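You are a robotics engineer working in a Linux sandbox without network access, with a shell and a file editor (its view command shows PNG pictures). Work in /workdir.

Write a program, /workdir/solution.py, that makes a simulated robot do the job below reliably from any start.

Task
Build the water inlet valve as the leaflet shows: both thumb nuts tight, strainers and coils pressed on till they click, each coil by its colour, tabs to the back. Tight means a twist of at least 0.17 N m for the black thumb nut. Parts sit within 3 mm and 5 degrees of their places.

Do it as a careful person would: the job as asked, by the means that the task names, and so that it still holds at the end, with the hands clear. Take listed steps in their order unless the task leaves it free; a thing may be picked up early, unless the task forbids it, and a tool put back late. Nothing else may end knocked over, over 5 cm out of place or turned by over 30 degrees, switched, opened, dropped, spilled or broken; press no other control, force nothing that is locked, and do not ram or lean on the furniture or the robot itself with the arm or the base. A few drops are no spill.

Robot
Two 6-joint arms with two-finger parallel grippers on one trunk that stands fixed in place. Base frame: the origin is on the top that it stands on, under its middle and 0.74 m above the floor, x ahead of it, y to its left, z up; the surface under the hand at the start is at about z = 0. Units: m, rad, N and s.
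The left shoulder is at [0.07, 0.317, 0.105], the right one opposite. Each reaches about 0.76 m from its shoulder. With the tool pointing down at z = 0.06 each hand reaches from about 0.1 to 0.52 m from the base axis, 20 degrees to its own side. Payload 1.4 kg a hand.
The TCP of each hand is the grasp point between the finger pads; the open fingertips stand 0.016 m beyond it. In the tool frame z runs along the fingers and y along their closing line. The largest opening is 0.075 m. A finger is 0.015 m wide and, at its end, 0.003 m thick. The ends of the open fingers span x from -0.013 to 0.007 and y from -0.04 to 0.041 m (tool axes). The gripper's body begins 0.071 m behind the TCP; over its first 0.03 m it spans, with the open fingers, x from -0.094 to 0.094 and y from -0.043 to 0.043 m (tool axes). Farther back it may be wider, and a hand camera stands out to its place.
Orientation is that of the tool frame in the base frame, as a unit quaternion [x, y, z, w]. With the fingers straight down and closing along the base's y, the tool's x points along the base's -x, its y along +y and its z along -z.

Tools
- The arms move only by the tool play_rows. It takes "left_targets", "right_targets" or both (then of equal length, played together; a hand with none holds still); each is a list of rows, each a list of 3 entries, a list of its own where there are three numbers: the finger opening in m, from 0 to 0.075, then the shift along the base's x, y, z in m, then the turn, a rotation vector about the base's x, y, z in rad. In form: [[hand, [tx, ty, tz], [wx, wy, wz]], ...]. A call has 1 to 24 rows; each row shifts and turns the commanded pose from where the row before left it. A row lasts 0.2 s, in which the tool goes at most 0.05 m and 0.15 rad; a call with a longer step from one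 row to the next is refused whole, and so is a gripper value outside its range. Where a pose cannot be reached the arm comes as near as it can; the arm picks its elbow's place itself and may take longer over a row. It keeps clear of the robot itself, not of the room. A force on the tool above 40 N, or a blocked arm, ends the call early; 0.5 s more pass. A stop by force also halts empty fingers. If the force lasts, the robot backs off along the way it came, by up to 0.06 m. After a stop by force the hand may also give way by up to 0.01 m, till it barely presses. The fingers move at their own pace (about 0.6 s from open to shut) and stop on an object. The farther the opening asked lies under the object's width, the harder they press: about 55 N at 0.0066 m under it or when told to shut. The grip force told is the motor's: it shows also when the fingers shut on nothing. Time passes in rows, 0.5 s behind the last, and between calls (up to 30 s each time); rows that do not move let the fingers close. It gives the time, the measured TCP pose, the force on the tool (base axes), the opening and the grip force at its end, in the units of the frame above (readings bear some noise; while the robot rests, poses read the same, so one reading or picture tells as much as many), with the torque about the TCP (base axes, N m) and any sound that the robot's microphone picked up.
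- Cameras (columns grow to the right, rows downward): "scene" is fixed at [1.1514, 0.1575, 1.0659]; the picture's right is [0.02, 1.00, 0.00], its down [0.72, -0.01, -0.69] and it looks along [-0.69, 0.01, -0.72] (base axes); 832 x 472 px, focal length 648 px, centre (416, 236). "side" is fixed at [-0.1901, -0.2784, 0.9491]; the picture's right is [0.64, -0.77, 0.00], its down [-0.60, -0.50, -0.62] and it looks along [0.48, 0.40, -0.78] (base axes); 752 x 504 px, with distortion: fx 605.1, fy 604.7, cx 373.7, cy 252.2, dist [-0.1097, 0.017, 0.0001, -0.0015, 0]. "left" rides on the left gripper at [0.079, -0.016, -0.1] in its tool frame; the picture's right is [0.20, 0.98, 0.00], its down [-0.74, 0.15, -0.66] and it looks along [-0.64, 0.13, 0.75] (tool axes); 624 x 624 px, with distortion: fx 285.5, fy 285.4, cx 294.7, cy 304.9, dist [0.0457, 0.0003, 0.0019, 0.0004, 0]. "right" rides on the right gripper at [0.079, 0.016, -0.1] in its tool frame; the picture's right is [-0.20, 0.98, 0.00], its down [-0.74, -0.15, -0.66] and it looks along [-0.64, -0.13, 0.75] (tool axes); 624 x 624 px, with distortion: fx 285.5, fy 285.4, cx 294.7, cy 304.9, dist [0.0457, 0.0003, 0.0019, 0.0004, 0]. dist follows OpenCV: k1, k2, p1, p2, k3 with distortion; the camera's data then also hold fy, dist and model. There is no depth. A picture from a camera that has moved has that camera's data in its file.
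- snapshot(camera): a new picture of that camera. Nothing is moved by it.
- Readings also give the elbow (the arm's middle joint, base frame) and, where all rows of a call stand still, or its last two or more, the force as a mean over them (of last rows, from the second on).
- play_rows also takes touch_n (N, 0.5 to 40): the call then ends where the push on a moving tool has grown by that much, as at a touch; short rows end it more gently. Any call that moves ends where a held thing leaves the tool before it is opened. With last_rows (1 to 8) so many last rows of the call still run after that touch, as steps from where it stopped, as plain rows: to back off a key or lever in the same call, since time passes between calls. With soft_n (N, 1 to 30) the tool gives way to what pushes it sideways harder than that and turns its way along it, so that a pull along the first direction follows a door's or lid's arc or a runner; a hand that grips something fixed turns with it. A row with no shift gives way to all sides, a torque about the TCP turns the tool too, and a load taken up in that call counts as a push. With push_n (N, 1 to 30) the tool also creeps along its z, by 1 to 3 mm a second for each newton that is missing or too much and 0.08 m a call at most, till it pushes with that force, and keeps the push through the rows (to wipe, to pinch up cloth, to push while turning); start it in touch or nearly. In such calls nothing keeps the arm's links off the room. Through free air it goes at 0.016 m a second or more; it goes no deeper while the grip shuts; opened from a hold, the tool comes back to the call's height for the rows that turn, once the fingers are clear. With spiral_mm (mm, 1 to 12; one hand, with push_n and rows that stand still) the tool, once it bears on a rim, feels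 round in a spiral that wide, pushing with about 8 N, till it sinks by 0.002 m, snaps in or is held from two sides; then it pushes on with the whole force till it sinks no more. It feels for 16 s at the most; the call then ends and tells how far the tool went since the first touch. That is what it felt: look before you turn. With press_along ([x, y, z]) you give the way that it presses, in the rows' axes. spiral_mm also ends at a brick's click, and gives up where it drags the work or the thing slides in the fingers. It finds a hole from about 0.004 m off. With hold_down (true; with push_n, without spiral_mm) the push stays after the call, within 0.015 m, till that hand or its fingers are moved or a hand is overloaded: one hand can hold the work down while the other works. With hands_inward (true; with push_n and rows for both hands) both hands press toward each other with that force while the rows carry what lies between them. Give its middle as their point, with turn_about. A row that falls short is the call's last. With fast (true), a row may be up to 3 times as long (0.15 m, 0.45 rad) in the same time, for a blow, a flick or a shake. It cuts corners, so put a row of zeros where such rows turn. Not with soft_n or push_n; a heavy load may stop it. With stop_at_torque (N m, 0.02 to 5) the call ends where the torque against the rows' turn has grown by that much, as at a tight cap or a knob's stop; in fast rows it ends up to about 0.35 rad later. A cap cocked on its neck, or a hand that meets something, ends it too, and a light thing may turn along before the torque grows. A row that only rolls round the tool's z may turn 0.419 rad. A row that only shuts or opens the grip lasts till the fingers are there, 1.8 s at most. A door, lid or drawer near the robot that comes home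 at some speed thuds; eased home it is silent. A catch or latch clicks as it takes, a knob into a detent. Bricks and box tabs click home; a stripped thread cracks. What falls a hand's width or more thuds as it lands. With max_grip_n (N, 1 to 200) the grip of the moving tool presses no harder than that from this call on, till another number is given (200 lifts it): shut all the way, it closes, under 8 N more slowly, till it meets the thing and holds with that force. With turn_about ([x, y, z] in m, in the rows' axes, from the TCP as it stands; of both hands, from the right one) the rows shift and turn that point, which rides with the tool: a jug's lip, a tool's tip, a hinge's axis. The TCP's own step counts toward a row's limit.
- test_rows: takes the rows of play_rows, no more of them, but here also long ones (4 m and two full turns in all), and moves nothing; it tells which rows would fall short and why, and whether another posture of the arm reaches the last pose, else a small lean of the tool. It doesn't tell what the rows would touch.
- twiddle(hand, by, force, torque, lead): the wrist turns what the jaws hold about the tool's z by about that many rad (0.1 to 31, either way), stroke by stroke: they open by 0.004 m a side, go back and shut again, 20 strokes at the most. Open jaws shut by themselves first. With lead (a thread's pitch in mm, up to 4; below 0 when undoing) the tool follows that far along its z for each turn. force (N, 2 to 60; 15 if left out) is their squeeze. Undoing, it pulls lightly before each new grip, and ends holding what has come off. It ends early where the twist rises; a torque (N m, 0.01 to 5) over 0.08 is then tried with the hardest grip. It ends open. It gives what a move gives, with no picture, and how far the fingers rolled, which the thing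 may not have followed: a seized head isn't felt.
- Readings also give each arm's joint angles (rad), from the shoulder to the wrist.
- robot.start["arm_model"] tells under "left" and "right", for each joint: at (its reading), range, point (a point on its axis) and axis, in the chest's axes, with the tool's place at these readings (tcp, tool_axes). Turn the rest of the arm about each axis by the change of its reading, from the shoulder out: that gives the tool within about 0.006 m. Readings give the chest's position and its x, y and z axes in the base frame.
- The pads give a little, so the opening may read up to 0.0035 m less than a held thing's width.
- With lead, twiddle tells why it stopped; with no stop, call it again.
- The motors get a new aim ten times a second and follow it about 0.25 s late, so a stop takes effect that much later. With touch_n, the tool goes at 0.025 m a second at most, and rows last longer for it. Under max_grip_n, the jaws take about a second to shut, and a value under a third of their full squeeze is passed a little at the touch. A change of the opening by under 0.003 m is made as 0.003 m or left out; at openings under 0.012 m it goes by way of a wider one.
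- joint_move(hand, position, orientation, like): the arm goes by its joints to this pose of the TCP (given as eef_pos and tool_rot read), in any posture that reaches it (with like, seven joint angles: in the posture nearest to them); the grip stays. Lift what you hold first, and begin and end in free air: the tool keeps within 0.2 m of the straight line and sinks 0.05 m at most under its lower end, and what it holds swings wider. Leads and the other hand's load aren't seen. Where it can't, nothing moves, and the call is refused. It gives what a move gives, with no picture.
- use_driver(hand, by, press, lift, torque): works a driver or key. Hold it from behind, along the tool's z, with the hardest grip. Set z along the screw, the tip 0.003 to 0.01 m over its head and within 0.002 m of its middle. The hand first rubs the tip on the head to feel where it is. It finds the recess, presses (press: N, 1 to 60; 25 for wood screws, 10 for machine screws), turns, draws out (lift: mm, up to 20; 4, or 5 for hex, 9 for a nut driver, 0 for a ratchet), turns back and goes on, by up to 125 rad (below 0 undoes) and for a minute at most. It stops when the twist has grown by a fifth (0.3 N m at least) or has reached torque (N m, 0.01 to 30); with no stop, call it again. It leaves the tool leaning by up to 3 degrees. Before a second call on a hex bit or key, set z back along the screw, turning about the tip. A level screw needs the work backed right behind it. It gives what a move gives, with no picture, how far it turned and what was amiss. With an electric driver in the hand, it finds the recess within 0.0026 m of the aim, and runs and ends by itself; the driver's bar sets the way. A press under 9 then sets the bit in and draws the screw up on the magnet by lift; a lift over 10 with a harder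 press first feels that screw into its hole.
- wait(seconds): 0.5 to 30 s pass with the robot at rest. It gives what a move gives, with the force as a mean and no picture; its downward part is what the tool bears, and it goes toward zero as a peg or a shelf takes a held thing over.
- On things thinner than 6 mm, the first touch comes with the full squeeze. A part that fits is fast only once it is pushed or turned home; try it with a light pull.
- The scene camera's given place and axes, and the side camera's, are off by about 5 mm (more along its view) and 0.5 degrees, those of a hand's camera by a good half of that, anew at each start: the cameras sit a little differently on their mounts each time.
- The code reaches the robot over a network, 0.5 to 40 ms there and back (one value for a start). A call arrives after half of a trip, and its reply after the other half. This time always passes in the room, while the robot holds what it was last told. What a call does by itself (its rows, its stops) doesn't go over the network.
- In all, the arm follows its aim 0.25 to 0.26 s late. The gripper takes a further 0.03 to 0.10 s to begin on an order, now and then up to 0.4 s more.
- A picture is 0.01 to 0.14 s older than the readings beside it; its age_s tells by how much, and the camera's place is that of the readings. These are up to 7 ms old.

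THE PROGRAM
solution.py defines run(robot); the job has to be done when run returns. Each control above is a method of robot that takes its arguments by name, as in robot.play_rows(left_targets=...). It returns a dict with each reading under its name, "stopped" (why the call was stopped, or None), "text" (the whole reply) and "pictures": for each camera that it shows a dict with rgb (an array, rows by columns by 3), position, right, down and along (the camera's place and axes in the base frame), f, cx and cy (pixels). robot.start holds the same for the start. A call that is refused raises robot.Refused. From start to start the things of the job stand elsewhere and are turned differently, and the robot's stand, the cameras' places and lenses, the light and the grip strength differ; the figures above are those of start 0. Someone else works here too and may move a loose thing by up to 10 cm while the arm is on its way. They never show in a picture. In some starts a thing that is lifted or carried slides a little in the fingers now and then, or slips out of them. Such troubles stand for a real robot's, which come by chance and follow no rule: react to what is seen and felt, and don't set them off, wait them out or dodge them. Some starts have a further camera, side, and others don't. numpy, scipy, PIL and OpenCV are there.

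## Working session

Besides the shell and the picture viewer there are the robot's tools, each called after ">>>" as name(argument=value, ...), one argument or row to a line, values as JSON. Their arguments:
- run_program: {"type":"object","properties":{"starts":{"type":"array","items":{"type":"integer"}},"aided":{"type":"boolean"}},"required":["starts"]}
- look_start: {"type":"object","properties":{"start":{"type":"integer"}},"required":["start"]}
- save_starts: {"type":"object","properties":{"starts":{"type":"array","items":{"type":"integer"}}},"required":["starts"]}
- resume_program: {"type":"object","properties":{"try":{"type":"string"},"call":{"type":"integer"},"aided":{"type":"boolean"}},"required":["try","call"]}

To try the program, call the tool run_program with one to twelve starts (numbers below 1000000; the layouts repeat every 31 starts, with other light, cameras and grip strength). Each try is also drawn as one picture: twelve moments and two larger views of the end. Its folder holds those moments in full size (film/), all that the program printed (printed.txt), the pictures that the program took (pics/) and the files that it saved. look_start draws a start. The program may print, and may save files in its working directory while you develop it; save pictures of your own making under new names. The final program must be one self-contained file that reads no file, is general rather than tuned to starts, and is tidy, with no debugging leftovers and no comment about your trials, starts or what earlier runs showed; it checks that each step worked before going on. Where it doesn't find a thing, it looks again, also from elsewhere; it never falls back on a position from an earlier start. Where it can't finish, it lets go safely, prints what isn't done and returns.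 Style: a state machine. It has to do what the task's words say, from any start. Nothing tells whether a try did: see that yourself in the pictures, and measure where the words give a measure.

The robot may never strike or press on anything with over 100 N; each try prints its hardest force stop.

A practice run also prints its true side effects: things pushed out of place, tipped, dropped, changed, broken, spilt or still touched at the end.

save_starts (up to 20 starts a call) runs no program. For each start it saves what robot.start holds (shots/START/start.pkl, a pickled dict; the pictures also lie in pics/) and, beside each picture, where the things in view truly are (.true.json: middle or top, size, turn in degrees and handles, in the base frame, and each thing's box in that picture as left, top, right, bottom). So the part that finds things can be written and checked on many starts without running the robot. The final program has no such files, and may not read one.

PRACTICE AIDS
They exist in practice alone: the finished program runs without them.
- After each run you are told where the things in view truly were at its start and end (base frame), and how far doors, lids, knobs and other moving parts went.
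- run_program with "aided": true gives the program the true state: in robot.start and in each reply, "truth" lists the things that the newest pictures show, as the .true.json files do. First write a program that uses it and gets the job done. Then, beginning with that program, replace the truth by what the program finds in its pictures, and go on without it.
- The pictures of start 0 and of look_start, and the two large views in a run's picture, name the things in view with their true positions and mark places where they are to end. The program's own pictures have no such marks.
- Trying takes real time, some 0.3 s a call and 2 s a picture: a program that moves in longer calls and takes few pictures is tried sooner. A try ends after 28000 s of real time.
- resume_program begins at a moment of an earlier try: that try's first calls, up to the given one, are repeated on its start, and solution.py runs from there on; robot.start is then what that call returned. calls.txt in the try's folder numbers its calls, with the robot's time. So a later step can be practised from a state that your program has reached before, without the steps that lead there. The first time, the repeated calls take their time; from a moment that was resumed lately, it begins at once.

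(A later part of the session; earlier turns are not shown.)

View /workdir/v/s.png

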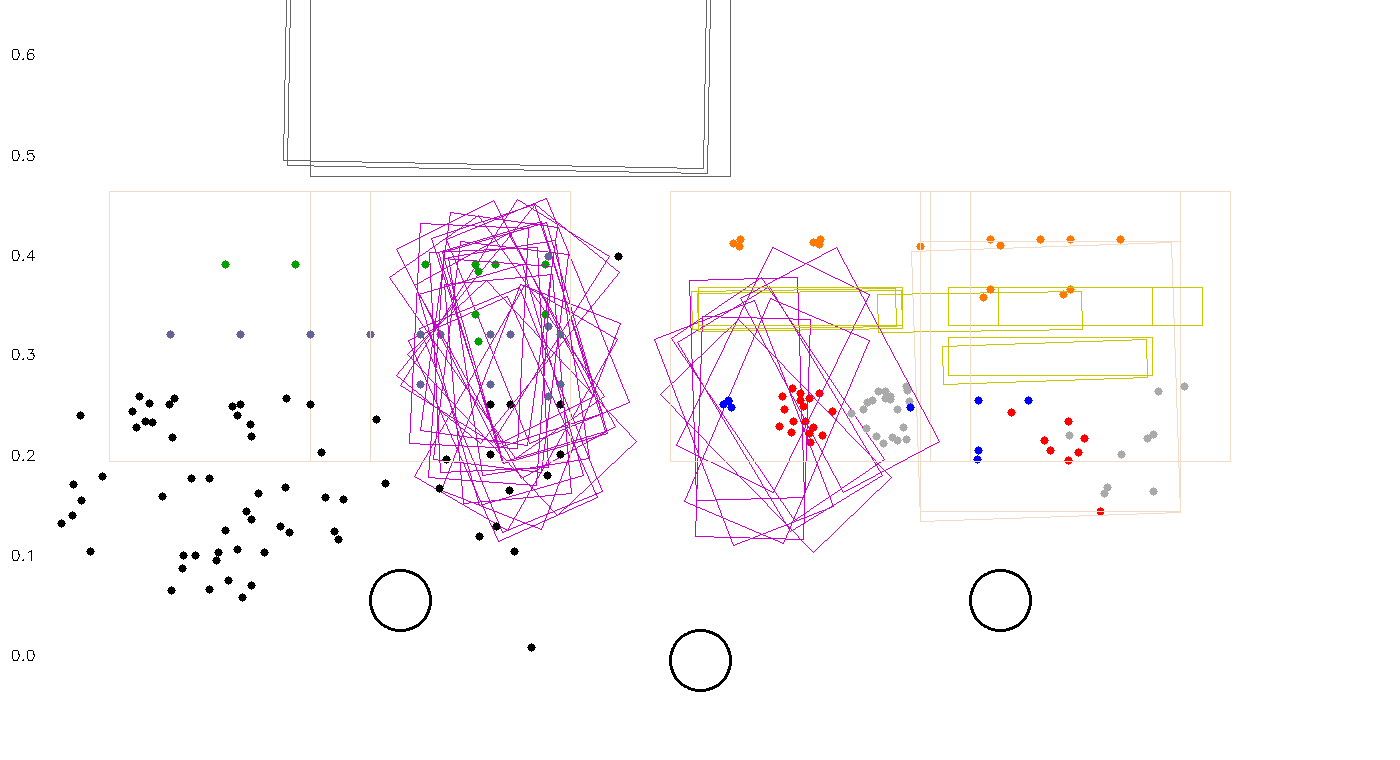

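```bash
cd /workdir; ls; wc -l src/*.py dev.py x1.py x2.py; cat src/a_geometry.py src/b_arm.py
```

```text
body.pkl
cal.pkl
cal6.pkl
calls.py
crop.py
dev.py
exp
hy.pkl
lib.py
mkresume.py
mont.py
parts.pkl
pics
plot.py
poses.pkl
rp.py
runs
shots
show.py
solution.py
src
start0
t1.py
t10.py
t11.py
t12.py
t13.py
t14.py
t15.py
t16.py
t17.py
t18.py
t19.py
t2.py
t20.py
t21.py
t22.py
t23.py
t24.py
t25.py
t26.py
t27.py
t28.py
t3.py
t4.py
t5.py
t6.py
t7.py
t8.py
t9.py
truth.py
v
x1.py
x2.py
   89 src/a_geometry.py
  255 src/b_arm.py
  241 src/c_vision.py
  183 src/d_models.py
  191 src/f_bench.py
  260 src/g_hands.py
   43 dev.py
   71 x1.py
   23 x2.py
 1356 total
"""Builds the water inlet valve: diaphragms, guide tubes, clamp plate, nuts, strainers, coils.

Things are found in the hand cameras' pictures by fitting outline models.  The arm nearer to the
valve builds; the other one hands over what lies beyond its reach by setting it down between them.
Lengths are metres, except in the shape models, which are written in millimetres.
"""
from dataclasses import dataclass, field

import cv2
import numpy as np
from scipy.optimize import least_squares
from scipy.spatial.transform import Rotation

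MM = 1e-3
DEG = np.pi / 180
UP = np.array([0.0, 0.0, 1.0])


class Setback(Exception):
    """A step did not work; the job goes back to looking at how things stand."""


# ---------------------------------------------------------------------------------- geometry

def rot(vector):
    return cv2.Rodrigues(np.array(vector, float))[0]


def rotvec(matrix):
    return Rotation.from_matrix(matrix).as_rotvec()


def pose(rotation=None, position=(0, 0, 0)):
    T = np.eye(4)
    T[:3, 3] = position
    if rotation is not None:
        T[:3, :3] = rotation
    return T


def standing(position, yaw=0.0):
    """The pose of an upright thing."""
    return pose(rot(UP * yaw), position)


def inv(T):
    return pose(T[:3, :3].T, -T[:3, :3].T @ T[:3, 3])


def apply(T, points):
    return np.asarray(points) @ T[:3, :3].T + T[:3, 3]


def stepped(T, x):
    """T after a turn x[:3] and a shift x[3:], both in its own axes."""
    return T @ pose(rot(x[:3]), x[3:])


def shifted(T, shift):
    return pose(T[:3, :3], T[:3, 3] + shift)


def difference(goal, T):
    """The shift and the turn from T to goal, in the axes that both are given in."""
    return np.r_[goal[:3, 3] - T[:3, 3], rotvec(goal[:3, :3] @ T[:3, :3].T)]


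def yaw_of(T):
    return np.arctan2(T[1, 0] - T[0, 1], T[0, 0] + T[1, 1])


def tilt_of(T):
    return np.arccos(np.clip(T[2, 2], -1, 1))


def wrap(angle):
    return (angle + np.pi) % (2 * np.pi) - np.pi


def apart(a, b):
    """The distance between two points as seen from above."""
    return float(np.hypot(a[0] - b[0], a[1] - b[1]))


def pointing_down(heading, lean=0.0):
    """Tool axes with the camera looking toward heading and the fingertips leaning that way."""
    return rot(UP * heading) @ rot([0, -lean, 0]) @ np.diag([-1.0, 1.0, -1.0])


# -------------------------------------------------------------------------------------- arms

class Chain:
    """Kinematics of one arm, from the robot's own description of it."""

    JOINTS = [0, 1, 3, 4, 5, 6]
    MASSES = (1.5, 1.0, 0.5, 1.0)  # upper arm, forearm, wrist, gripper

    def __init__(self, start, side):
        model = start["arm_model"][side]
        chest = UP * start["chest position"][2]
        self.rest = np.array(model["at"])[self.JOINTS]
        self.low, self.high = np.array(model["range"])[self.JOINTS].T
        self.points = np.array(model["point"])[self.JOINTS] + chest
        self.axes = np.array(model["axis"])[self.JOINTS]
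        self.axes /= np.linalg.norm(self.axes, axis=1)[:, None]
        tool_axes = Rotation.from_matrix(np.transpose(model["tool_axes"])).as_matrix()
        self.tool = pose(tool_axes, model["tcp"] + chest)

    def frames(self, q):
        """The tool's pose, the joints' axes and a point on each of them."""
        R, t, axes, points = np.eye(3), np.zeros(3), [], []
        for axis, point, angle in zip(self.axes, self.points, q - self.rest):
            axes.append(R @ axis)
            points.append(R @ point + t)
            R = R @ rot(axis * angle)
            t = points[-1] - R @ point
        return pose(R, t) @ self.tool, np.array(axes), np.array(points)

    def pose(self, q):
        return self.frames(q)[0]

    def jacobian(self, q):
        T, axes, points = self.frames(q)
        return T, np.vstack([np.cross(axes, T[:3, 3] - points).T, axes.T])

    def gravity(self, q):
        """The torque of the arm's own weight about each joint."""
        T, axes, p = self.frames(q)
        centres = np.array([p[1] + p[2], p[2] + p[3], 2 * p[4], p[5] + T[:3, 3]]) / 2
        carried = np.array([1, 2, 3, 5]) >= np.arange(6)[:, None]
        levers = ((centres - p[:, None]) * (carried * self.MASSES)[..., None]).sum(1)
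        return (axes * np.cross(levers, -9.81 * UP)).sum(1)

    def solve(self, goal, q):
        """The joint angles near q that reach goal, whatever their limits; None if there are none."""
        weight = np.array([1, 1, 1, 0.2, 0.2, 0.2])
        for _ in range(30):
            T, J = self.jacobian(q)
            error, J = weight * difference(goal, T), weight[:, None] * J
            if np.linalg.norm(error) < 2e-5:
                return q
            change = np.linalg.solve(J.T @ J + 1e-5 * np.eye(6), J.T @ error)
            q = q + change * min(1.0, 0.5 / np.abs(change).max())
        return None

    def margin(self, q):
        return min((q - self.low).min(), (self.high - q).min())


class Arm:
    """One arm: its calibration, its readings and the joint angles that it was last told."""

    STIFFNESS = np.array([80.0, 80.0, 80.0, 10.0, 10.0, 10.0])   # N m per rad
    FRICTION = np.array([0.4, 0.95, 0.95, 0.7, 0.75, 0.6]) * DEG  # how far a joint trails its aim
    PLAY = np.array([0.2, 0.0, 0.0, 0.0, 0.08, 0.08]) * DEG       # gear play, to either side
    FLEX = np.array([0.0, 0.07, 0.07, 0.22, 0.1, 0.0]) * DEG      # unread bending per N m

    def __init__(self, robot, side):
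        self.robot, self.side = robot, side
        self.chain = Chain(robot.start, side)
        self.base = self.chain.points[0] * [1, 1, 0]
        self.offset = np.zeros(6)
        self.stand = np.eye(4)
        self.mount = self.fingers_mount = np.eye(4)
        self.kick = 1.25 * np.tile(self.FRICTION, (2, 1))
        self.link = None
        self.read(robot.start)
        self.aim, self.aim_known = self.q, False
        self.opening = min(self.gap, 0.075)

    # Readings and calibration.

    def read(self, reply):
        """Takes the readings from a reply; the tool's pose refines the coarser joint angles."""
        value = lambda name: np.array(reply[f"{self.side}_{name}"], float)
        self.reply, self.gap, self.force = reply, float(value("finger_gap")), value("wrist_force")
        self.read_pose = pose(Rotation.from_quat(value("tool_rot")).as_matrix(), value("eef_pos"))
        q = value("joint angles")[Chain.JOINTS]
        T, J = self.chain.jacobian(q)
        weight = np.array([10, 10, 10, 1, 1, 1])
        self.q = q + np.linalg.lstsq(np.vstack([weight[:, None] * J, np.eye(6)]),
                                     np.r_[weight * difference(self.read_pose, T), np.zeros(6)],
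                                     rcond=None)[0]
        link = self.q if self.link is None else self.link
        self.link = np.clip(link, self.q - self.PLAY, self.q + self.PLAY)

    def bend(self, q):
        return self.offset + self.FLEX * self.chain.gravity(q)

    def pose(self, q=None):
        """Where the tool truly is, now or at the readings q."""
        q = self.link if q is None else q
        return self.stand @ self.chain.pose(q + self.bend(q))

    def azimuth(self, point):
        return np.arctan2(point[1] - self.base[1], point[0] - self.base[0])

    def joints_for(self, goal, near=None):
        """The readings at which the tool truly has this pose, or None."""
        if near is None:
            azimuth = self.azimuth(goal[:3, 3])
            heading = np.arctan2(-goal[0, 1], goal[1, 1])
            near = np.array([azimuth, 0.44, 1.27, 1.3, 1.57, wrap(azimuth - heading)])
        q = self.chain.solve(inv(self.stand) @ goal, near)
        return None if q is None else q - self.bend(q)

    def reaching(self, goal, near=None):
        """Like joints_for, but the tool leans outward as far as the wrist's limit demands."""
        azimuth = self.azimuth(goal[:3, 3])
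        outward = np.array([np.sin(azimuth), -np.cos(azimuth), 0.0])
        for _ in range(8):
            near = self.joints_for(goal, near)
            excess = 0.15 if near is None else near[3] - self.chain.high[3] + 0.07
            if excess < 0.01:
                return near
            goal = pose(rot(outward * 0.7 * excess) @ goal[:3, :3], goal[:3, 3])
        raise Setback("a pose is out of the arm's reach")

    # Paths: lists of joint angles, one for each row.

    def leg(self, a, b, floor=None, pace=1.0):
        """From a to b with a soft start and stop: straight, or round the base and above floor."""
        start, end = self.pose(a), self.pose(b)
        middle = self.pose((a + b) / 2)
        halves = np.array([difference(middle, start), difference(end, middle)])
        length, turn = (np.linalg.norm(halves[:, k:k + 3], axis=1).sum() for k in (0, 3))
        if length < 0.5 * MM and turn < 0.2 * DEG:
            return [b]
        count = int(np.ceil(max(length / 0.04, turn / 0.125) / pace)) + 2
        speed = np.minimum(np.minimum(np.arange(count), np.arange(count)[::-1]) * 0.35 + 0.3, 1)
        path = []
        for share in np.cumsum(speed)[:-1] / speed.sum():
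            q = a + (b - a) * share
            T = self.pose(q)
            if floor is None:
                T[:3, 3] = start[:3, 3] + (end[:3, 3] - start[:3, 3]) * share
            else:
                T[2, 3] = max(T[2, 3], floor)
            path.append(self.reaching(T, q))
        return path + [b]

    def route(self, a, b, height):
        """From a up to height, across, and down to b."""
        over_a, over_b = (self.reaching(shifted(T, UP * max(0.0, height - T[2, 3])), q)
                          for q, T in ((a, self.pose(a)), (b, self.pose(b))))
        return self.leg(a, over_a) + self.leg(over_a, over_b, height) + self.leg(over_b, b)

    def rows(self, path, opening):
        """The rows that lead along a path; steps too long for one row are split."""
        rows, last = [], self.chain.pose(self.aim)
        for q in path:
            T = self.chain.pose(q)
            step, last = difference(T, last), T
            count = int(max(np.linalg.norm(step[:3]) / 0.049, np.linalg.norm(step[3:]) / 0.148)) + 1
            rows += [[opening, (step[:3] / count).tolist(), (step[3:] / count).tolist()]] * count
        return rows

    def allows(self, path, opening):
        """Whether the robot would follow the path without meeting its limits or itself."""
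        sparse = path[::-(len(path) // 24 + 1)][::-1]
        poses = [self.chain.pose(q) for q in [self.aim] + sparse]
        steps = [difference(b, a) for a, b in zip(poses, poses[1:])]
        rows = [[opening, step[:3].tolist(), step[3:].tolist()] for step in steps]
        return "fall short" not in self.robot.test_rows(**{self.side + "_targets": rows})["text"]

    # Motion.

    def play(self, path, **options):
        """Plays a path and tells whether all of it was played."""
        rows = self.rows(path, self.opening)
        heard = ""
        for first in range(0, len(rows), 24):
            reply = self.robot.play_rows(**{self.side + "_targets": rows[first:first + 24]}, **options)
            self.read(reply)
            self.heard = heard = heard + reply["text"]
            if reply["stopped"] or "out of reach" in reply["text"]:
                self.aim, self.aim_known = self.q, False
                return False
        self.aim = path[-1]
        return True

    def anchor(self):
        """Gives the arm a known aim again by telling it to go where it is; needs free air."""
        T = self.chain.pose(self.q)
        aim = self.q
        self.read(self.robot.joint_move(hand=self.side, position=T[:3, 3].tolist(),
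                                        orientation=Rotation.from_matrix(T[:3, :3]).as_quat().tolist()))
        self.aim, self.aim_known = aim, True

    def follow(self, path, still=0):
        """Plays a path with each joint's aim ahead of it by its friction, and ends at rest."""
        led, lead, last = [], np.zeros(6), self.q
        for q in path:
            lead = np.clip(lead + 8 * (q - last), -self.FRICTION, self.FRICTION)
            led.append(np.clip(q + 0.85 * lead, self.chain.low + 0.005, self.chain.high - 0.005))
            last = q
        return self.play(led + [led[-1]] + [path[-1]] * (1 + still))

    def line(self, goal, pace=0.5, still=0):
        return self.follow(self.leg(self.q, self.reaching(goal, self.q), pace=pace), still)

    def nudge(self, change):
        """Moves joints by fractions of a degree, with a short kick over their friction."""
        way, joints = (change > 0).astype(int), np.arange(6)
        start = self.q
        kicked = start + np.sign(change) * self.kick[way, joints] + 1.1 * change
        if not self.play([kicked, kicked, start + change]):
            return False
        missing = np.abs(change) - np.sign(change) * (self.q - start)
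        learnt = self.kick[way, joints] + np.where(change, np.clip(0.6 * missing, -0.2 * DEG, 0.2 * DEG), 0)
        self.kick[way, joints] = np.clip(learnt, 0.4 * self.FRICTION, 2.5 * self.FRICTION)
        return True

    def settle(self, goal, across=0.8 * MM, upward=0.8 * MM, turn=1.0 * DEG, tries=14):
        """Brings the tool to goal within the tolerances; the wrist takes up the last errors."""
        for _ in range(tries):
            error = difference(goal, self.pose())
            J = self.chain.jacobian(self.link + self.offset)[1]
            size = error / [across, across, upward, turn, turn, turn]
            if max(np.hypot(*size[:2]), abs(size[2]), np.hypot(*size[3:5]), abs(size[5])) < 1:
                return True
            full = np.linalg.solve(J, error)
            moving = np.abs(full) > 0.4 * turn
            moving[1] |= abs(size[2]) > 0.8 or moving[2]
            moving[3:5] = True
            weight = 1 / np.array([across, across, upward, 2 * turn, 2 * turn, turn])
            change = np.zeros(6)
            change[moving] = np.linalg.lstsq(weight[:, None] * J[:, moving], weight * error, rcond=None)[0]
            change[np.linalg.norm(weight[:, None] * J * change, axis=0) < 0.45] = 0
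            change += np.where(change, np.sign(change) * self.PLAY + self.link - self.q, 0)
            if not change.any() or not self.nudge(change):
                break
        return False

    def bearing(self, q, force):
        """The aim at which the tool, held at the readings q, presses straight down with force."""
        J = self.chain.jacobian(q + self.offset)[1]
        return q - J[2] * force / self.STIFFNESS

    def grip(self, opening, **options):
        self.opening = float(np.clip(opening, 0.0, 0.075))
        return self.play([self.aim], **options)
```

```bash
cd /workdir; cat src/c_vision.py src/d_models.py
```

```text
# ------------------------------------------------------------------------ pictures and outlines

class View:
    """A picture, its lens, where the camera stood and which pixels the gripper hides."""

    def __init__(self, picture):
        self.rgb = np.asarray(picture["rgb"])
        self.image = cv2.GaussianBlur(self.rgb.astype(np.float32), (0, 0), 0.7)
        self.focal = np.array([picture["f"], picture.get("fy", picture["f"])])
        self.centre = np.array([picture["cx"], picture["cy"]]) - 0.5
        self.dist = np.array(picture.get("dist", np.zeros(5)), float)
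        axes = np.transpose([picture["right"], picture["down"], picture["along"]])
        self.camera = pose(Rotation.from_matrix(axes).as_matrix(), picture["position"])
        self.hidden = np.zeros(self.rgb.shape[:2], np.uint8)

    def project(self, points):
        p = apply(inv(self.camera), points)
        x, y = (np.clip(p[..., k] / np.maximum(p[..., 2], 1e-3), -1.8, 1.8) for k in (0, 1))
        k1, k2, p1, p2, k3 = self.dist
        r = x * x + y * y
        gain = 1 + r * (k1 + r * (k2 + r * k3))
        return np.stack([x * gain + 2 * p1 * x * y + p2 * (r + 2 * x * x),
                         y * gain + p1 * (r + 2 * y * y) + 2 * p2 * x * y], -1) * self.focal + self.centre

    def at_height(self, pixel, height):
        """The point at that height which a pixel shows."""
        lens = np.array([[self.focal[0], 0, self.centre[0]], [0, self.focal[1], self.centre[1]], [0, 0, 1]])
        flat = cv2.undistortPoints(np.array(pixel, float).reshape(1, 1, 2), lens, self.dist).ravel()
        ray = self.camera[:3, :3] @ np.r_[flat, 1]
        return self.camera[:3, 3] + ray * (height - self.camera[2, 3]) / min(ray[2], -1e-3)

    def sees(self, pixels):
        rows, columns = self.hidden.shape
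        x, y = np.rint(pixels[..., 0]).astype(int), np.rint(pixels[..., 1]).astype(int)
        inside = (x >= 3) & (x < columns - 3) & (y >= 3) & (y < rows - 3)
        return inside & (self.hidden[np.clip(y, 0, rows - 1), np.clip(x, 0, columns - 1)] == 0)

    def sample(self, pixels):
        pixels = pixels.astype(np.float32)
        return cv2.remap(self.image, pixels[..., 0], pixels[..., 1], cv2.INTER_CUBIC,
                         borderMode=cv2.BORDER_REPLICATE)

    def hide(self, hulls, T):
        """Marks the pixels behind convex bodies, given by their corners in the frame T."""
        for corners in hulls:
            outline = cv2.convexHull(np.rint(self.project(apply(T, corners))).astype(np.int32))
            cv2.fillConvexPoly(self.hidden, outline, 1)
            cv2.polylines(self.hidden, [outline], True, 1, 5)


class Shape:
    """A thing's sharp edges, and the upright cylinders and boxes that it consists of."""

    def __init__(self):
        self.points, self.tangents = np.zeros((0, 3)), np.zeros((0, 3))
        self.cylinders, self.boxes, self.walls = [], [], []

    def edge(self, points, tangents):
        self.points = np.vstack([self.points, points * MM])
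        self.tangents = np.vstack([self.tangents, tangents])

    def circle(self, x, y, z, radius):
        count = int(10 + 1.8 * radius)
        angle = (np.arange(count) + 0.5) * 2 * np.pi / count
        cos, sin = np.cos(angle), np.sin(angle)
        self.edge(np.c_[x + radius * cos, y + radius * sin, z + 0 * cos], np.c_[-sin, cos, 0 * cos])

    def line(self, a, b, count):
        step = np.subtract(b, a).astype(float)
        self.edge(a + np.outer(np.arange(1, count + 1) / (count + 1), step),
                  np.tile(step / np.linalg.norm(step), (count, 1)))

    def rectangle(self, x0, x1, y0, y1, z, spacing=7):
        corners = [(x0, y0, z), (x1, y0, z), (x1, y1, z), (x0, y1, z), (x0, y0, z)]
        for a, b in zip(corners, corners[1:]):
            self.line(a, b, int(apart(a, b) / spacing) + 1)

    def cylinder(self, x, y, z0, z1, radius, bore=0.0, wall=0):
        """A solid; wall is the number of points on each of its two upright outlines."""
        self.cylinders.append(np.array([x, y, z0, z1, radius, bore]) * MM)
        if wall:
            self.walls.append((self.cylinders[-1], wall))

    def box(self, x0, x1, y0, y1, z0, z1):
        self.boxes.append(np.array([[x0, y0, z0], [x1, y1, z1]]) * MM)

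    def absorb(self, other, position):
        """Adds the solids of another shape that stands, unturned, at position."""
        x, y, z = position
        self.cylinders += [cylinder + [x, y, z, z, 0, 0] for cylinder in other.cylinders]
        self.boxes += [box + position for box in other.boxes]

    def hulls(self):
        """The corners of each solid."""
        angle = np.arange(16) * np.pi / 8
        hulls = [np.vstack([np.c_[x + r * np.cos(angle), y + r * np.sin(angle), z + 0 * angle] for z in (z0, z1)])
                 for x, y, z0, z1, r, _ in self.cylinders]
        return hulls + [np.array(np.meshgrid(*box.T)).reshape(3, -1).T for box in self.boxes]

    def distance(self, points):
        """From each point to the nearest solid; negative inside."""
        excesses = [np.maximum(low - points, points - high) for low, high in self.boxes]
        for x, y, z0, z1, radius, bore in self.cylinders:
            r = np.hypot(points[:, 0] - x, points[:, 1] - y)
            excesses.append(np.c_[np.maximum(r - radius, bore - r if bore else -1),
                                  np.maximum(z0 - points[:, 2], points[:, 2] - z1)])
        return np.min([np.linalg.norm(np.maximum(e, 0), axis=1) + np.minimum(e.max(1), 0) for e in excesses], 0)

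    def hides(self, points, eye, skin=0.2 * MM):
        """Which points a solid hides from the eye."""
        way = eye - points
        way[np.abs(way) < 1e-9] = 1e-9
        level = (way[:, :2] ** 2).sum(1)
        hidden = np.zeros(len(points), bool)
        for x, y, z0, z1, radius, bore in self.cylinders:
            ends = (np.array([[z0 + skin], [z1 - skin]]) - points[:, 2]) / way[:, 2]
            enter, leave = np.maximum(ends.min(0), 0), np.minimum(ends.max(0), 1)
            off = points[:, :2] - [x, y]
            nearest = np.clip(-(off * way[:, :2]).sum(1) / level, enter, leave)
            r = np.linalg.norm(off + np.array([nearest, enter, leave])[..., None] * way[:, :2], axis=2)
            hidden |= (leave > enter) & (r[0] < radius - skin) & (r[1:].max(0) > bore + skin)
        for low, high in self.boxes:
            ends = np.array([low + skin - points, high - skin - points]) / way
            hidden |= np.maximum(ends.min(0).max(1), 0) < np.minimum(ends.max(0).min(1), 1)
        return hidden

    def outline(self, view, T):
        """The edge points that the view shows: in the shape's frame, as pixels, and their normals."""
        eye = apply(inv(T), view.camera[:3, 3])
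        points, tangents = [self.points], [self.tangents]
        for (x, y, z0, z1, radius, _), count in self.walls:
            toward = np.arctan2(eye[1] - y, eye[0] - x)
            spread = np.arccos(min(1.0, radius / apart(eye, (x, y))))
            z = np.linspace(z0, z1, count + 2)[1:-1]
            for angle in (toward - spread, toward + spread):
                points.append(np.c_[x + radius * np.cos(angle) + 0 * z, y + radius * np.sin(angle) + 0 * z, z])
                tangents.append(np.tile(UP, (count, 1)))
        points, tangents = np.vstack(points), np.vstack(tangents)
        pixels = view.project(apply(T, points))
        along = view.project(apply(T, points + 1e-4 * tangents)) - pixels
        along /= np.linalg.norm(along, axis=1)[:, None] + 1e-12
        shown = view.sees(pixels) & ~self.hides(points, eye)
        return points[shown], pixels[shown], np.c_[-along[:, 1], along[:, 0]][shown]


def edge_profiles(view, pixels, normals, reach):
    """Offsets along the normals, in half pixels, with the step of colour at each of them."""
    offsets = np.arange(-reach - 1, reach + 1.01, 0.5)
    grid = pixels[:, None] + offsets[:, None] * normals[:, None]
    along = np.c_[normals[:, 1], -normals[:, 0]][:, None]
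    colours = (view.sample(grid) + view.sample(grid + along) + view.sample(grid - along)) / 3
    return offsets[1:-1], colours[:, 2:] - colours[:, :-2]


def nearest_edges(view, pixels, normals, width):
    """How far along its normal each pixel's edge lies, and how distinct that edge is (0 to 1)."""
    offsets, steps = edge_profiles(view, pixels, normals, int(2.5 * width + 1))
    slope = np.linalg.norm(steps, axis=2) / np.sqrt(3)
    inner = slope[:, 1:-1]
    peaks = (inner >= slope[:, :-2]) & (inner > slope[:, 2:])
    merit = np.where(peaks, inner / (inner + 6) * np.exp(-0.5 * (offsets[1:-1] / width) ** 2), 0)
    index, best = np.arange(len(slope)), merit.argmax(1)
    a, b, c = (slope[index, best + k] for k in range(3))
    offset = offsets[best + 1] + 0.5 * np.clip(0.5 * (a - c) / np.minimum(a - 2 * b + c, -1e-6), -0.5, 0.5)
    return offset, np.where(merit[index, best] > 0, b * b / (b * b + 25), 0)


@dataclass
class Fit:
    pose: np.ndarray
    quality: float  # the share of the outline that lies on edges
    count: int      # outline points in view


def fit(view, shape, guess, spread, pivot=(0, 0, 0), widths=(3, 2, 1.5, 1, 1), start=None):
    """Moves a shape onto the picture's edges.

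    spread holds the doubts about guess: three turns about pivot and three shifts, in its own axes.
    """
    place = lambda x: stepped(guess @ pose(None, pivot), x) @ pose(None, np.negative(pivot))
    x = np.zeros(6) if start is None else start
    prior = np.asarray(spread, float) ** -2
    for width in widths:
        points, pixels, normals = shape.outline(view, place(x))
        if len(points) < 12:
            return Fit(guess, 0.0, len(points))
        offset, weight = nearest_edges(view, pixels, normals, width)
        J = np.stack([((view.project(apply(place(x + 1e-5 * e), points)) - pixels) * normals).sum(1) / 1e-5
                      for e in np.eye(6)], 1)
        change = np.zeros(6)
        for _ in range(4):
            w = 3 * weight / (1 + ((offset - J @ change) / (0.4 * width)) ** 2)
            change = np.linalg.solve(J.T @ (J * w[:, None]) + np.diag(prior), J.T @ (w * offset) - prior * x)
        x = x + change
    return Fit(place(x), float((weight * (np.abs(offset - J @ change) < 0.8)).mean()), len(points))


def edge_maps(image, blur):
    """Eight pictures that tell how clear an edge across each of eight directions is."""
    gx, gy = cv2.Sobel(image, -1, 1, 0) / 8, cv2.Sobel(image, -1, 0, 1) / 8
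    mean = np.full((1, 3), 1 / 3, np.float32)
    xx, xy, yy = (cv2.transform(product, mean) for product in (gx * gx, gx * gy, gy * gy))
    scale = (np.sqrt(xx + yy) + 4) ** 2
    maps = []
    for angle in np.arange(8, dtype=np.float32) * np.float32(np.pi / 8):
        cos, sin = np.cos(angle), np.sin(angle)
        share = np.maximum(cos * cos * xx + 2 * cos * sin * xy + sin * sin * yy, 0) / scale
        maps.append(cv2.GaussianBlur(share * np.sqrt(share), (0, 0), blur))
    return maps


def direction_bins(normals):
    return np.rint(np.arctan2(normals[:, 1], normals[:, 0]) * 8 / np.pi).astype(int) % 8


def best_shift(view, pixels, normals, reach):
    """The shift of an outline, up to reach pixels, that lays it best on edges, and its score."""
    if not hasattr(view, "maps"):
        view.maps = [np.pad(edges * (view.hidden == 0), 80) for edges in edge_maps(view.image, 1.5)]
    total = np.zeros((2 * reach + 1, 2 * reach + 1), np.float32)
    for (x, y), k in zip(np.rint(pixels).astype(int) + 80 - reach, direction_bins(normals)):
        total += view.maps[k][y:y + 2 * reach + 1, x:x + 2 * reach + 1]
    y, x = np.unravel_index(total.argmax(), total.shape)
    return np.array([x, y]) - reach, total.max() / (len(pixels) + 10)


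def snap(view, shape, guesses, reach):
    """The guess, shifted level, whose outline lies best on edges; None if none is in view."""
    best, best_score = None, 0.0
    for guess in guesses:
        points, pixels, normals = shape.outline(view, guess)
        if len(points) < 12:
            continue
        shift, score = best_shift(view, pixels, normals, reach)
        if score > best_score:
            middle = apply(guess, points.mean(0))
            moved = view.at_height(view.project(middle) + shift, middle[2]) - middle
            best, best_score = shifted(guess, moved), score
    return best


# ------------------------------------------------------------------------------------- shapes
# The valve's frame: x along the row of bowls from HOT to COLD, y toward the back, z up from the top.

BOWLS, POSTS, PORTS = (-46, 0, 46), (-88, 88), (-23, 23)
ROW, PORT_ROW = 15, -28.2


def valve_shape():
    shape = Shape()
    shape.box(-110, 110, -54, 54, 0, 9.8)
    shape.rectangle(-109.3, 109.3, -53.7, 53.7, 9.8)
    shape.rectangle(-66.2, 66.2, -53, -42.9, 10.1)
    shape.box(-71.8, 71.8, -8, 37.8, 9.8, 31)
    shape.rectangle(-71.8, 71.8, -8, 37.8, 31)
    for x in BOWLS:
        shape.cylinder(x, ROW, 31, 42, 21.6, 14.84)
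        for z, radius in ((42, 21.6), (42, 14.84), (32, 3.7)):
            shape.circle(x, ROW, z, radius)
        shape.box(x - 6, x + 6, 37, 55, 16, 28)
    for x in PORTS:
        shape.cylinder(x, PORT_ROW, 9.8, 34.2, 13.27, 8.94)
        shape.circle(x, PORT_ROW, 34.2, 13.27)
        shape.circle(x, PORT_ROW, 34.2, 8.94)
    for x in POSTS:
        shape.cylinder(x, ROW, 9.8, 49, 6)
        shape.cylinder(x, ROW, 49, 65, 2.3)
        for y in (-42, 42):
            shape.circle(np.sign(x) * 97.8, y, 10.5, 2.7)
    return shape


def drum(shape, z0, z1, radius, bore=0.0, wall=3):
    """Adds a cylinder on the axis with all its outlines."""
    shape.cylinder(0, 0, z0, z1, radius, bore, wall)
    shape.circle(0, 0, z0, radius)
    shape.circle(0, 0, z1, radius)


def diaphragm_shape():
    shape = Shape()
    drum(shape, 0, 3.1, 14.3, wall=0)
    shape.cylinder(0, 0, 3.1, 11.5, 6.1, wall=3)
    shape.circle(0, 0, 3.1, 6.1)
    shape.cylinder(0, 0, 11.5, 13.5, 5.5)
    shape.circle(0, 0, 13.5, 5.5)
    return shape


def tube_shape():
    shape = Shape()
    drum(shape, 0, 13.9, 14.5)
    drum(shape, 13.9, 44.4, 5.95, wall=8)
    shape.cylinder(0, 0, 44.4, 46.1, 4.5)
    shape.circle(0, 0, 46.1, 4.5)
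    return shape


def plate_shape():
    shape = Shape()
    shape.box(-102, 102, -19, 19, 0, 4)
    shape.rectangle(-102, 102, -19, 19, 4)
    shape.rectangle(-102, 102, -19, 19, 0)
    for x in BOWLS + POSTS:
        shape.circle(x, 0, 4, 6.75 if x in BOWLS else 3.2)
    return shape


def nut_shape():
    shape = Shape()
    shape.cylinder(0, 0, 0, 4, 7)
    drum(shape, 4.1, 13, 12.1)
    shape.circle(0, 0, 13, 2.55)
    return shape


def strainer_shape():
    shape = Shape()
    shape.cylinder(0, 0, 0, 9.3, 8)
    drum(shape, 9.3, 17.4, 12.25)
    shape.circle(0, 0, 17.8, 9)
    return shape


def coil_shape():
    """The tabs point along y."""
    shape = Shape()
    drum(shape, 0, 28.7, 15.9, wall=6)
    shape.circle(0, 0, 29, 12)
    shape.circle(0, 0, 29, 6.25)
    shape.box(-8.5, 8.5, 12, 22.5, 8.3, 25.6)
    for z in (8.3, 25.6):
        shape.line((-8.5, 22.5, z), (8.5, 22.5, z), 6)
    for side in (-1, 1):
        shape.line((8.5 * side, 22.5, 8.3), (8.5 * side, 22.5, 25.6), 4)
        for z in (8.3, 25.6):
            shape.line((8.5 * side, 14, z), (8.5 * side, 22.5, z), 3)
        shape.box(4.5 * side - 3.1, 4.5 * side + 3.1, 22.5, 31, 16.6, 17.1)
        shape.line((1.4 * side, 31, 17.1), (7.6 * side, 31, 17.1), 3)
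        for x in (1.4, 7.6):
            shape.line((x * side, 22.5, 17.1), (x * side, 31, 17.1), 3)
    return shape


# The gripper, in the tool's frame.  Each cut across a finger: z, back x, front x, thickness.
FINGER_CUTS = np.array([(15.6, -4.8, 6.4, 2.5), (2.4, -16.5, 6.8, 4.5), (-12.8, -27.5, 7.2, 6.9),
                        (-27.4, -37.3, 7.5, 12.7), (-53.6, -55.0, 8.2, 23.0)])
TIP = 15.6 * MM


def finger_cut(cut, gap, side):
    z, back, front, thickness = cut
    return np.array([(x, side * (gap / MM / 2 + t), z) for x in (back, front) for t in (0, thickness)]) * MM


def gripper_hulls(gap):
    """Convex bodies that cover what a hand camera shows of its own gripper."""
    hulls = [np.vstack([finger_cut(a, gap, side), finger_cut(b, gap, side)])
             for side in (-1, 1) for a, b in zip(FINGER_CUTS, FINGER_CUTS[1:])]
    return hulls + [np.array(np.meshgrid((-90, 8), (-75, 75), (-110, -59))).reshape(3, -1).T * MM]


def finger_points(gap):
    """Points on the fingers' skin, for keeping them clear of things."""
    points = []
    for z in np.r_[np.arange(15.6, -30, -4), -38, -46, -53.6]:
        back, front, thickness = (np.interp(-z, -FINGER_CUTS[:, 0], FINGER_CUTS[:, k]) for k in (1, 2, 3))
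        points += [(x, side * (gap / MM / 2 + t), z) for side in (-1, 1) for t in (0, thickness)
                   for x in np.linspace(back, front, int((front - back) / 6) + 2)]
    return np.array(points) * MM


def finger_shape(gap):
    """The fingers' edges that the hand camera shows clearly."""
    shape = Shape()
    inner = [(5.37, 0, 15.63), (-4.82, 0, 15.58), (-16.55, 0, 2.43), (-37.31, 0, -27.4)]
    outer = [(5.37, 0, 15.63), (6.41, 2.42, 15.55), (7.21, 6.86, -12.76), (8.17, 22.96, -53.57)]
    for side in (-1, 1):
        for corners, counts in ((inner, (6, 12, 12)), (outer, (2, 14, 16))):
            corners = [(x, side * (gap / MM / 2 + t), z) for x, t, z in corners]
            for a, b, count in zip(corners, corners[1:], counts):
                shape.line(a, b, count)
    return shape


@dataclass(eq=False)
class Kind:
    """What there is to know about handling one kind of part."""
    name: str
    shape: Shape
    width: float         # between the fingers
    tips: float          # height of the fingertips over the part's foot while it is held
    top: float           # the part's height
    reach: float         # its farthest point from its axis
    mouth: float         # height of its foot over the table where it begins to go into its seat
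    seated: float        # and where it is home
    grips: tuple = None  # headings of the tool against the part; any, if it is round
    turns: tuple = None  # turns of the part against the valve that are right; any, if it is round
    fasten: str = "lay"  # "lay", "press" or "screw"
    slide: float = 0.0   # the last bit of the way, which it slides by itself as the fingers don't fit

    def __post_init__(self):
        for length in ("width", "tips", "top", "reach", "mouth", "seated", "slide"):
            setattr(self, length, getattr(self, length) * MM)


ALL_ROUND = np.arange(24) * 15 * DEG
COIL_GRIPS = tuple((middle + aside) * DEG for middle in (-90, 90) for aside in (0, -15, 15, -28, 28))

DIAPHRAGM = Kind("diaphragm", diaphragm_shape(), 12.5, 6.0, 13.5, 14.5, 42, 32, slide=3.2)
TUBE = Kind("guide tube", tube_shape(), 12, 24, 46, 14.5, 42, 35)
PLATE = Kind("clamp plate", plate_shape(), 38, 0.8, 4, 104, 81, 49, (0, np.pi), (0, np.pi))
NUT = Kind("thumb nut", nut_shape(), 24.5, 4.5, 13, 12.5, 65, 53, fasten="screw")
STRAINER = Kind("strainer", strainer_shape(), 24.5, 11, 18, 12.5, 34.2, 25, fasten="press")
RED, WHITE, BLUE = COILS = [Kind(colour + " coil", coil_shape(), 32, 14.5, 29, 32, 81, 53, COIL_GRIPS, (0,), "press")
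                            for colour in ("red", "white", "blue")]
KINDS = [DIAPHRAGM, TUBE, PLATE, NUT, STRAINER] + COILS

# The leaflet's steps in their order: which part goes where.
LEAFLET = ([(DIAPHRAGM, x, ROW) for x in BOWLS] + [(TUBE, x, ROW) for x in BOWLS] + [(PLATE, 0, ROW)]
           + [(NUT, x, ROW) for x in POSTS] + [(STRAINER, x, PORT_ROW) for x in PORTS]
           + [(coil, x, ROW) for coil, x in zip(COILS, BOWLS)])
```

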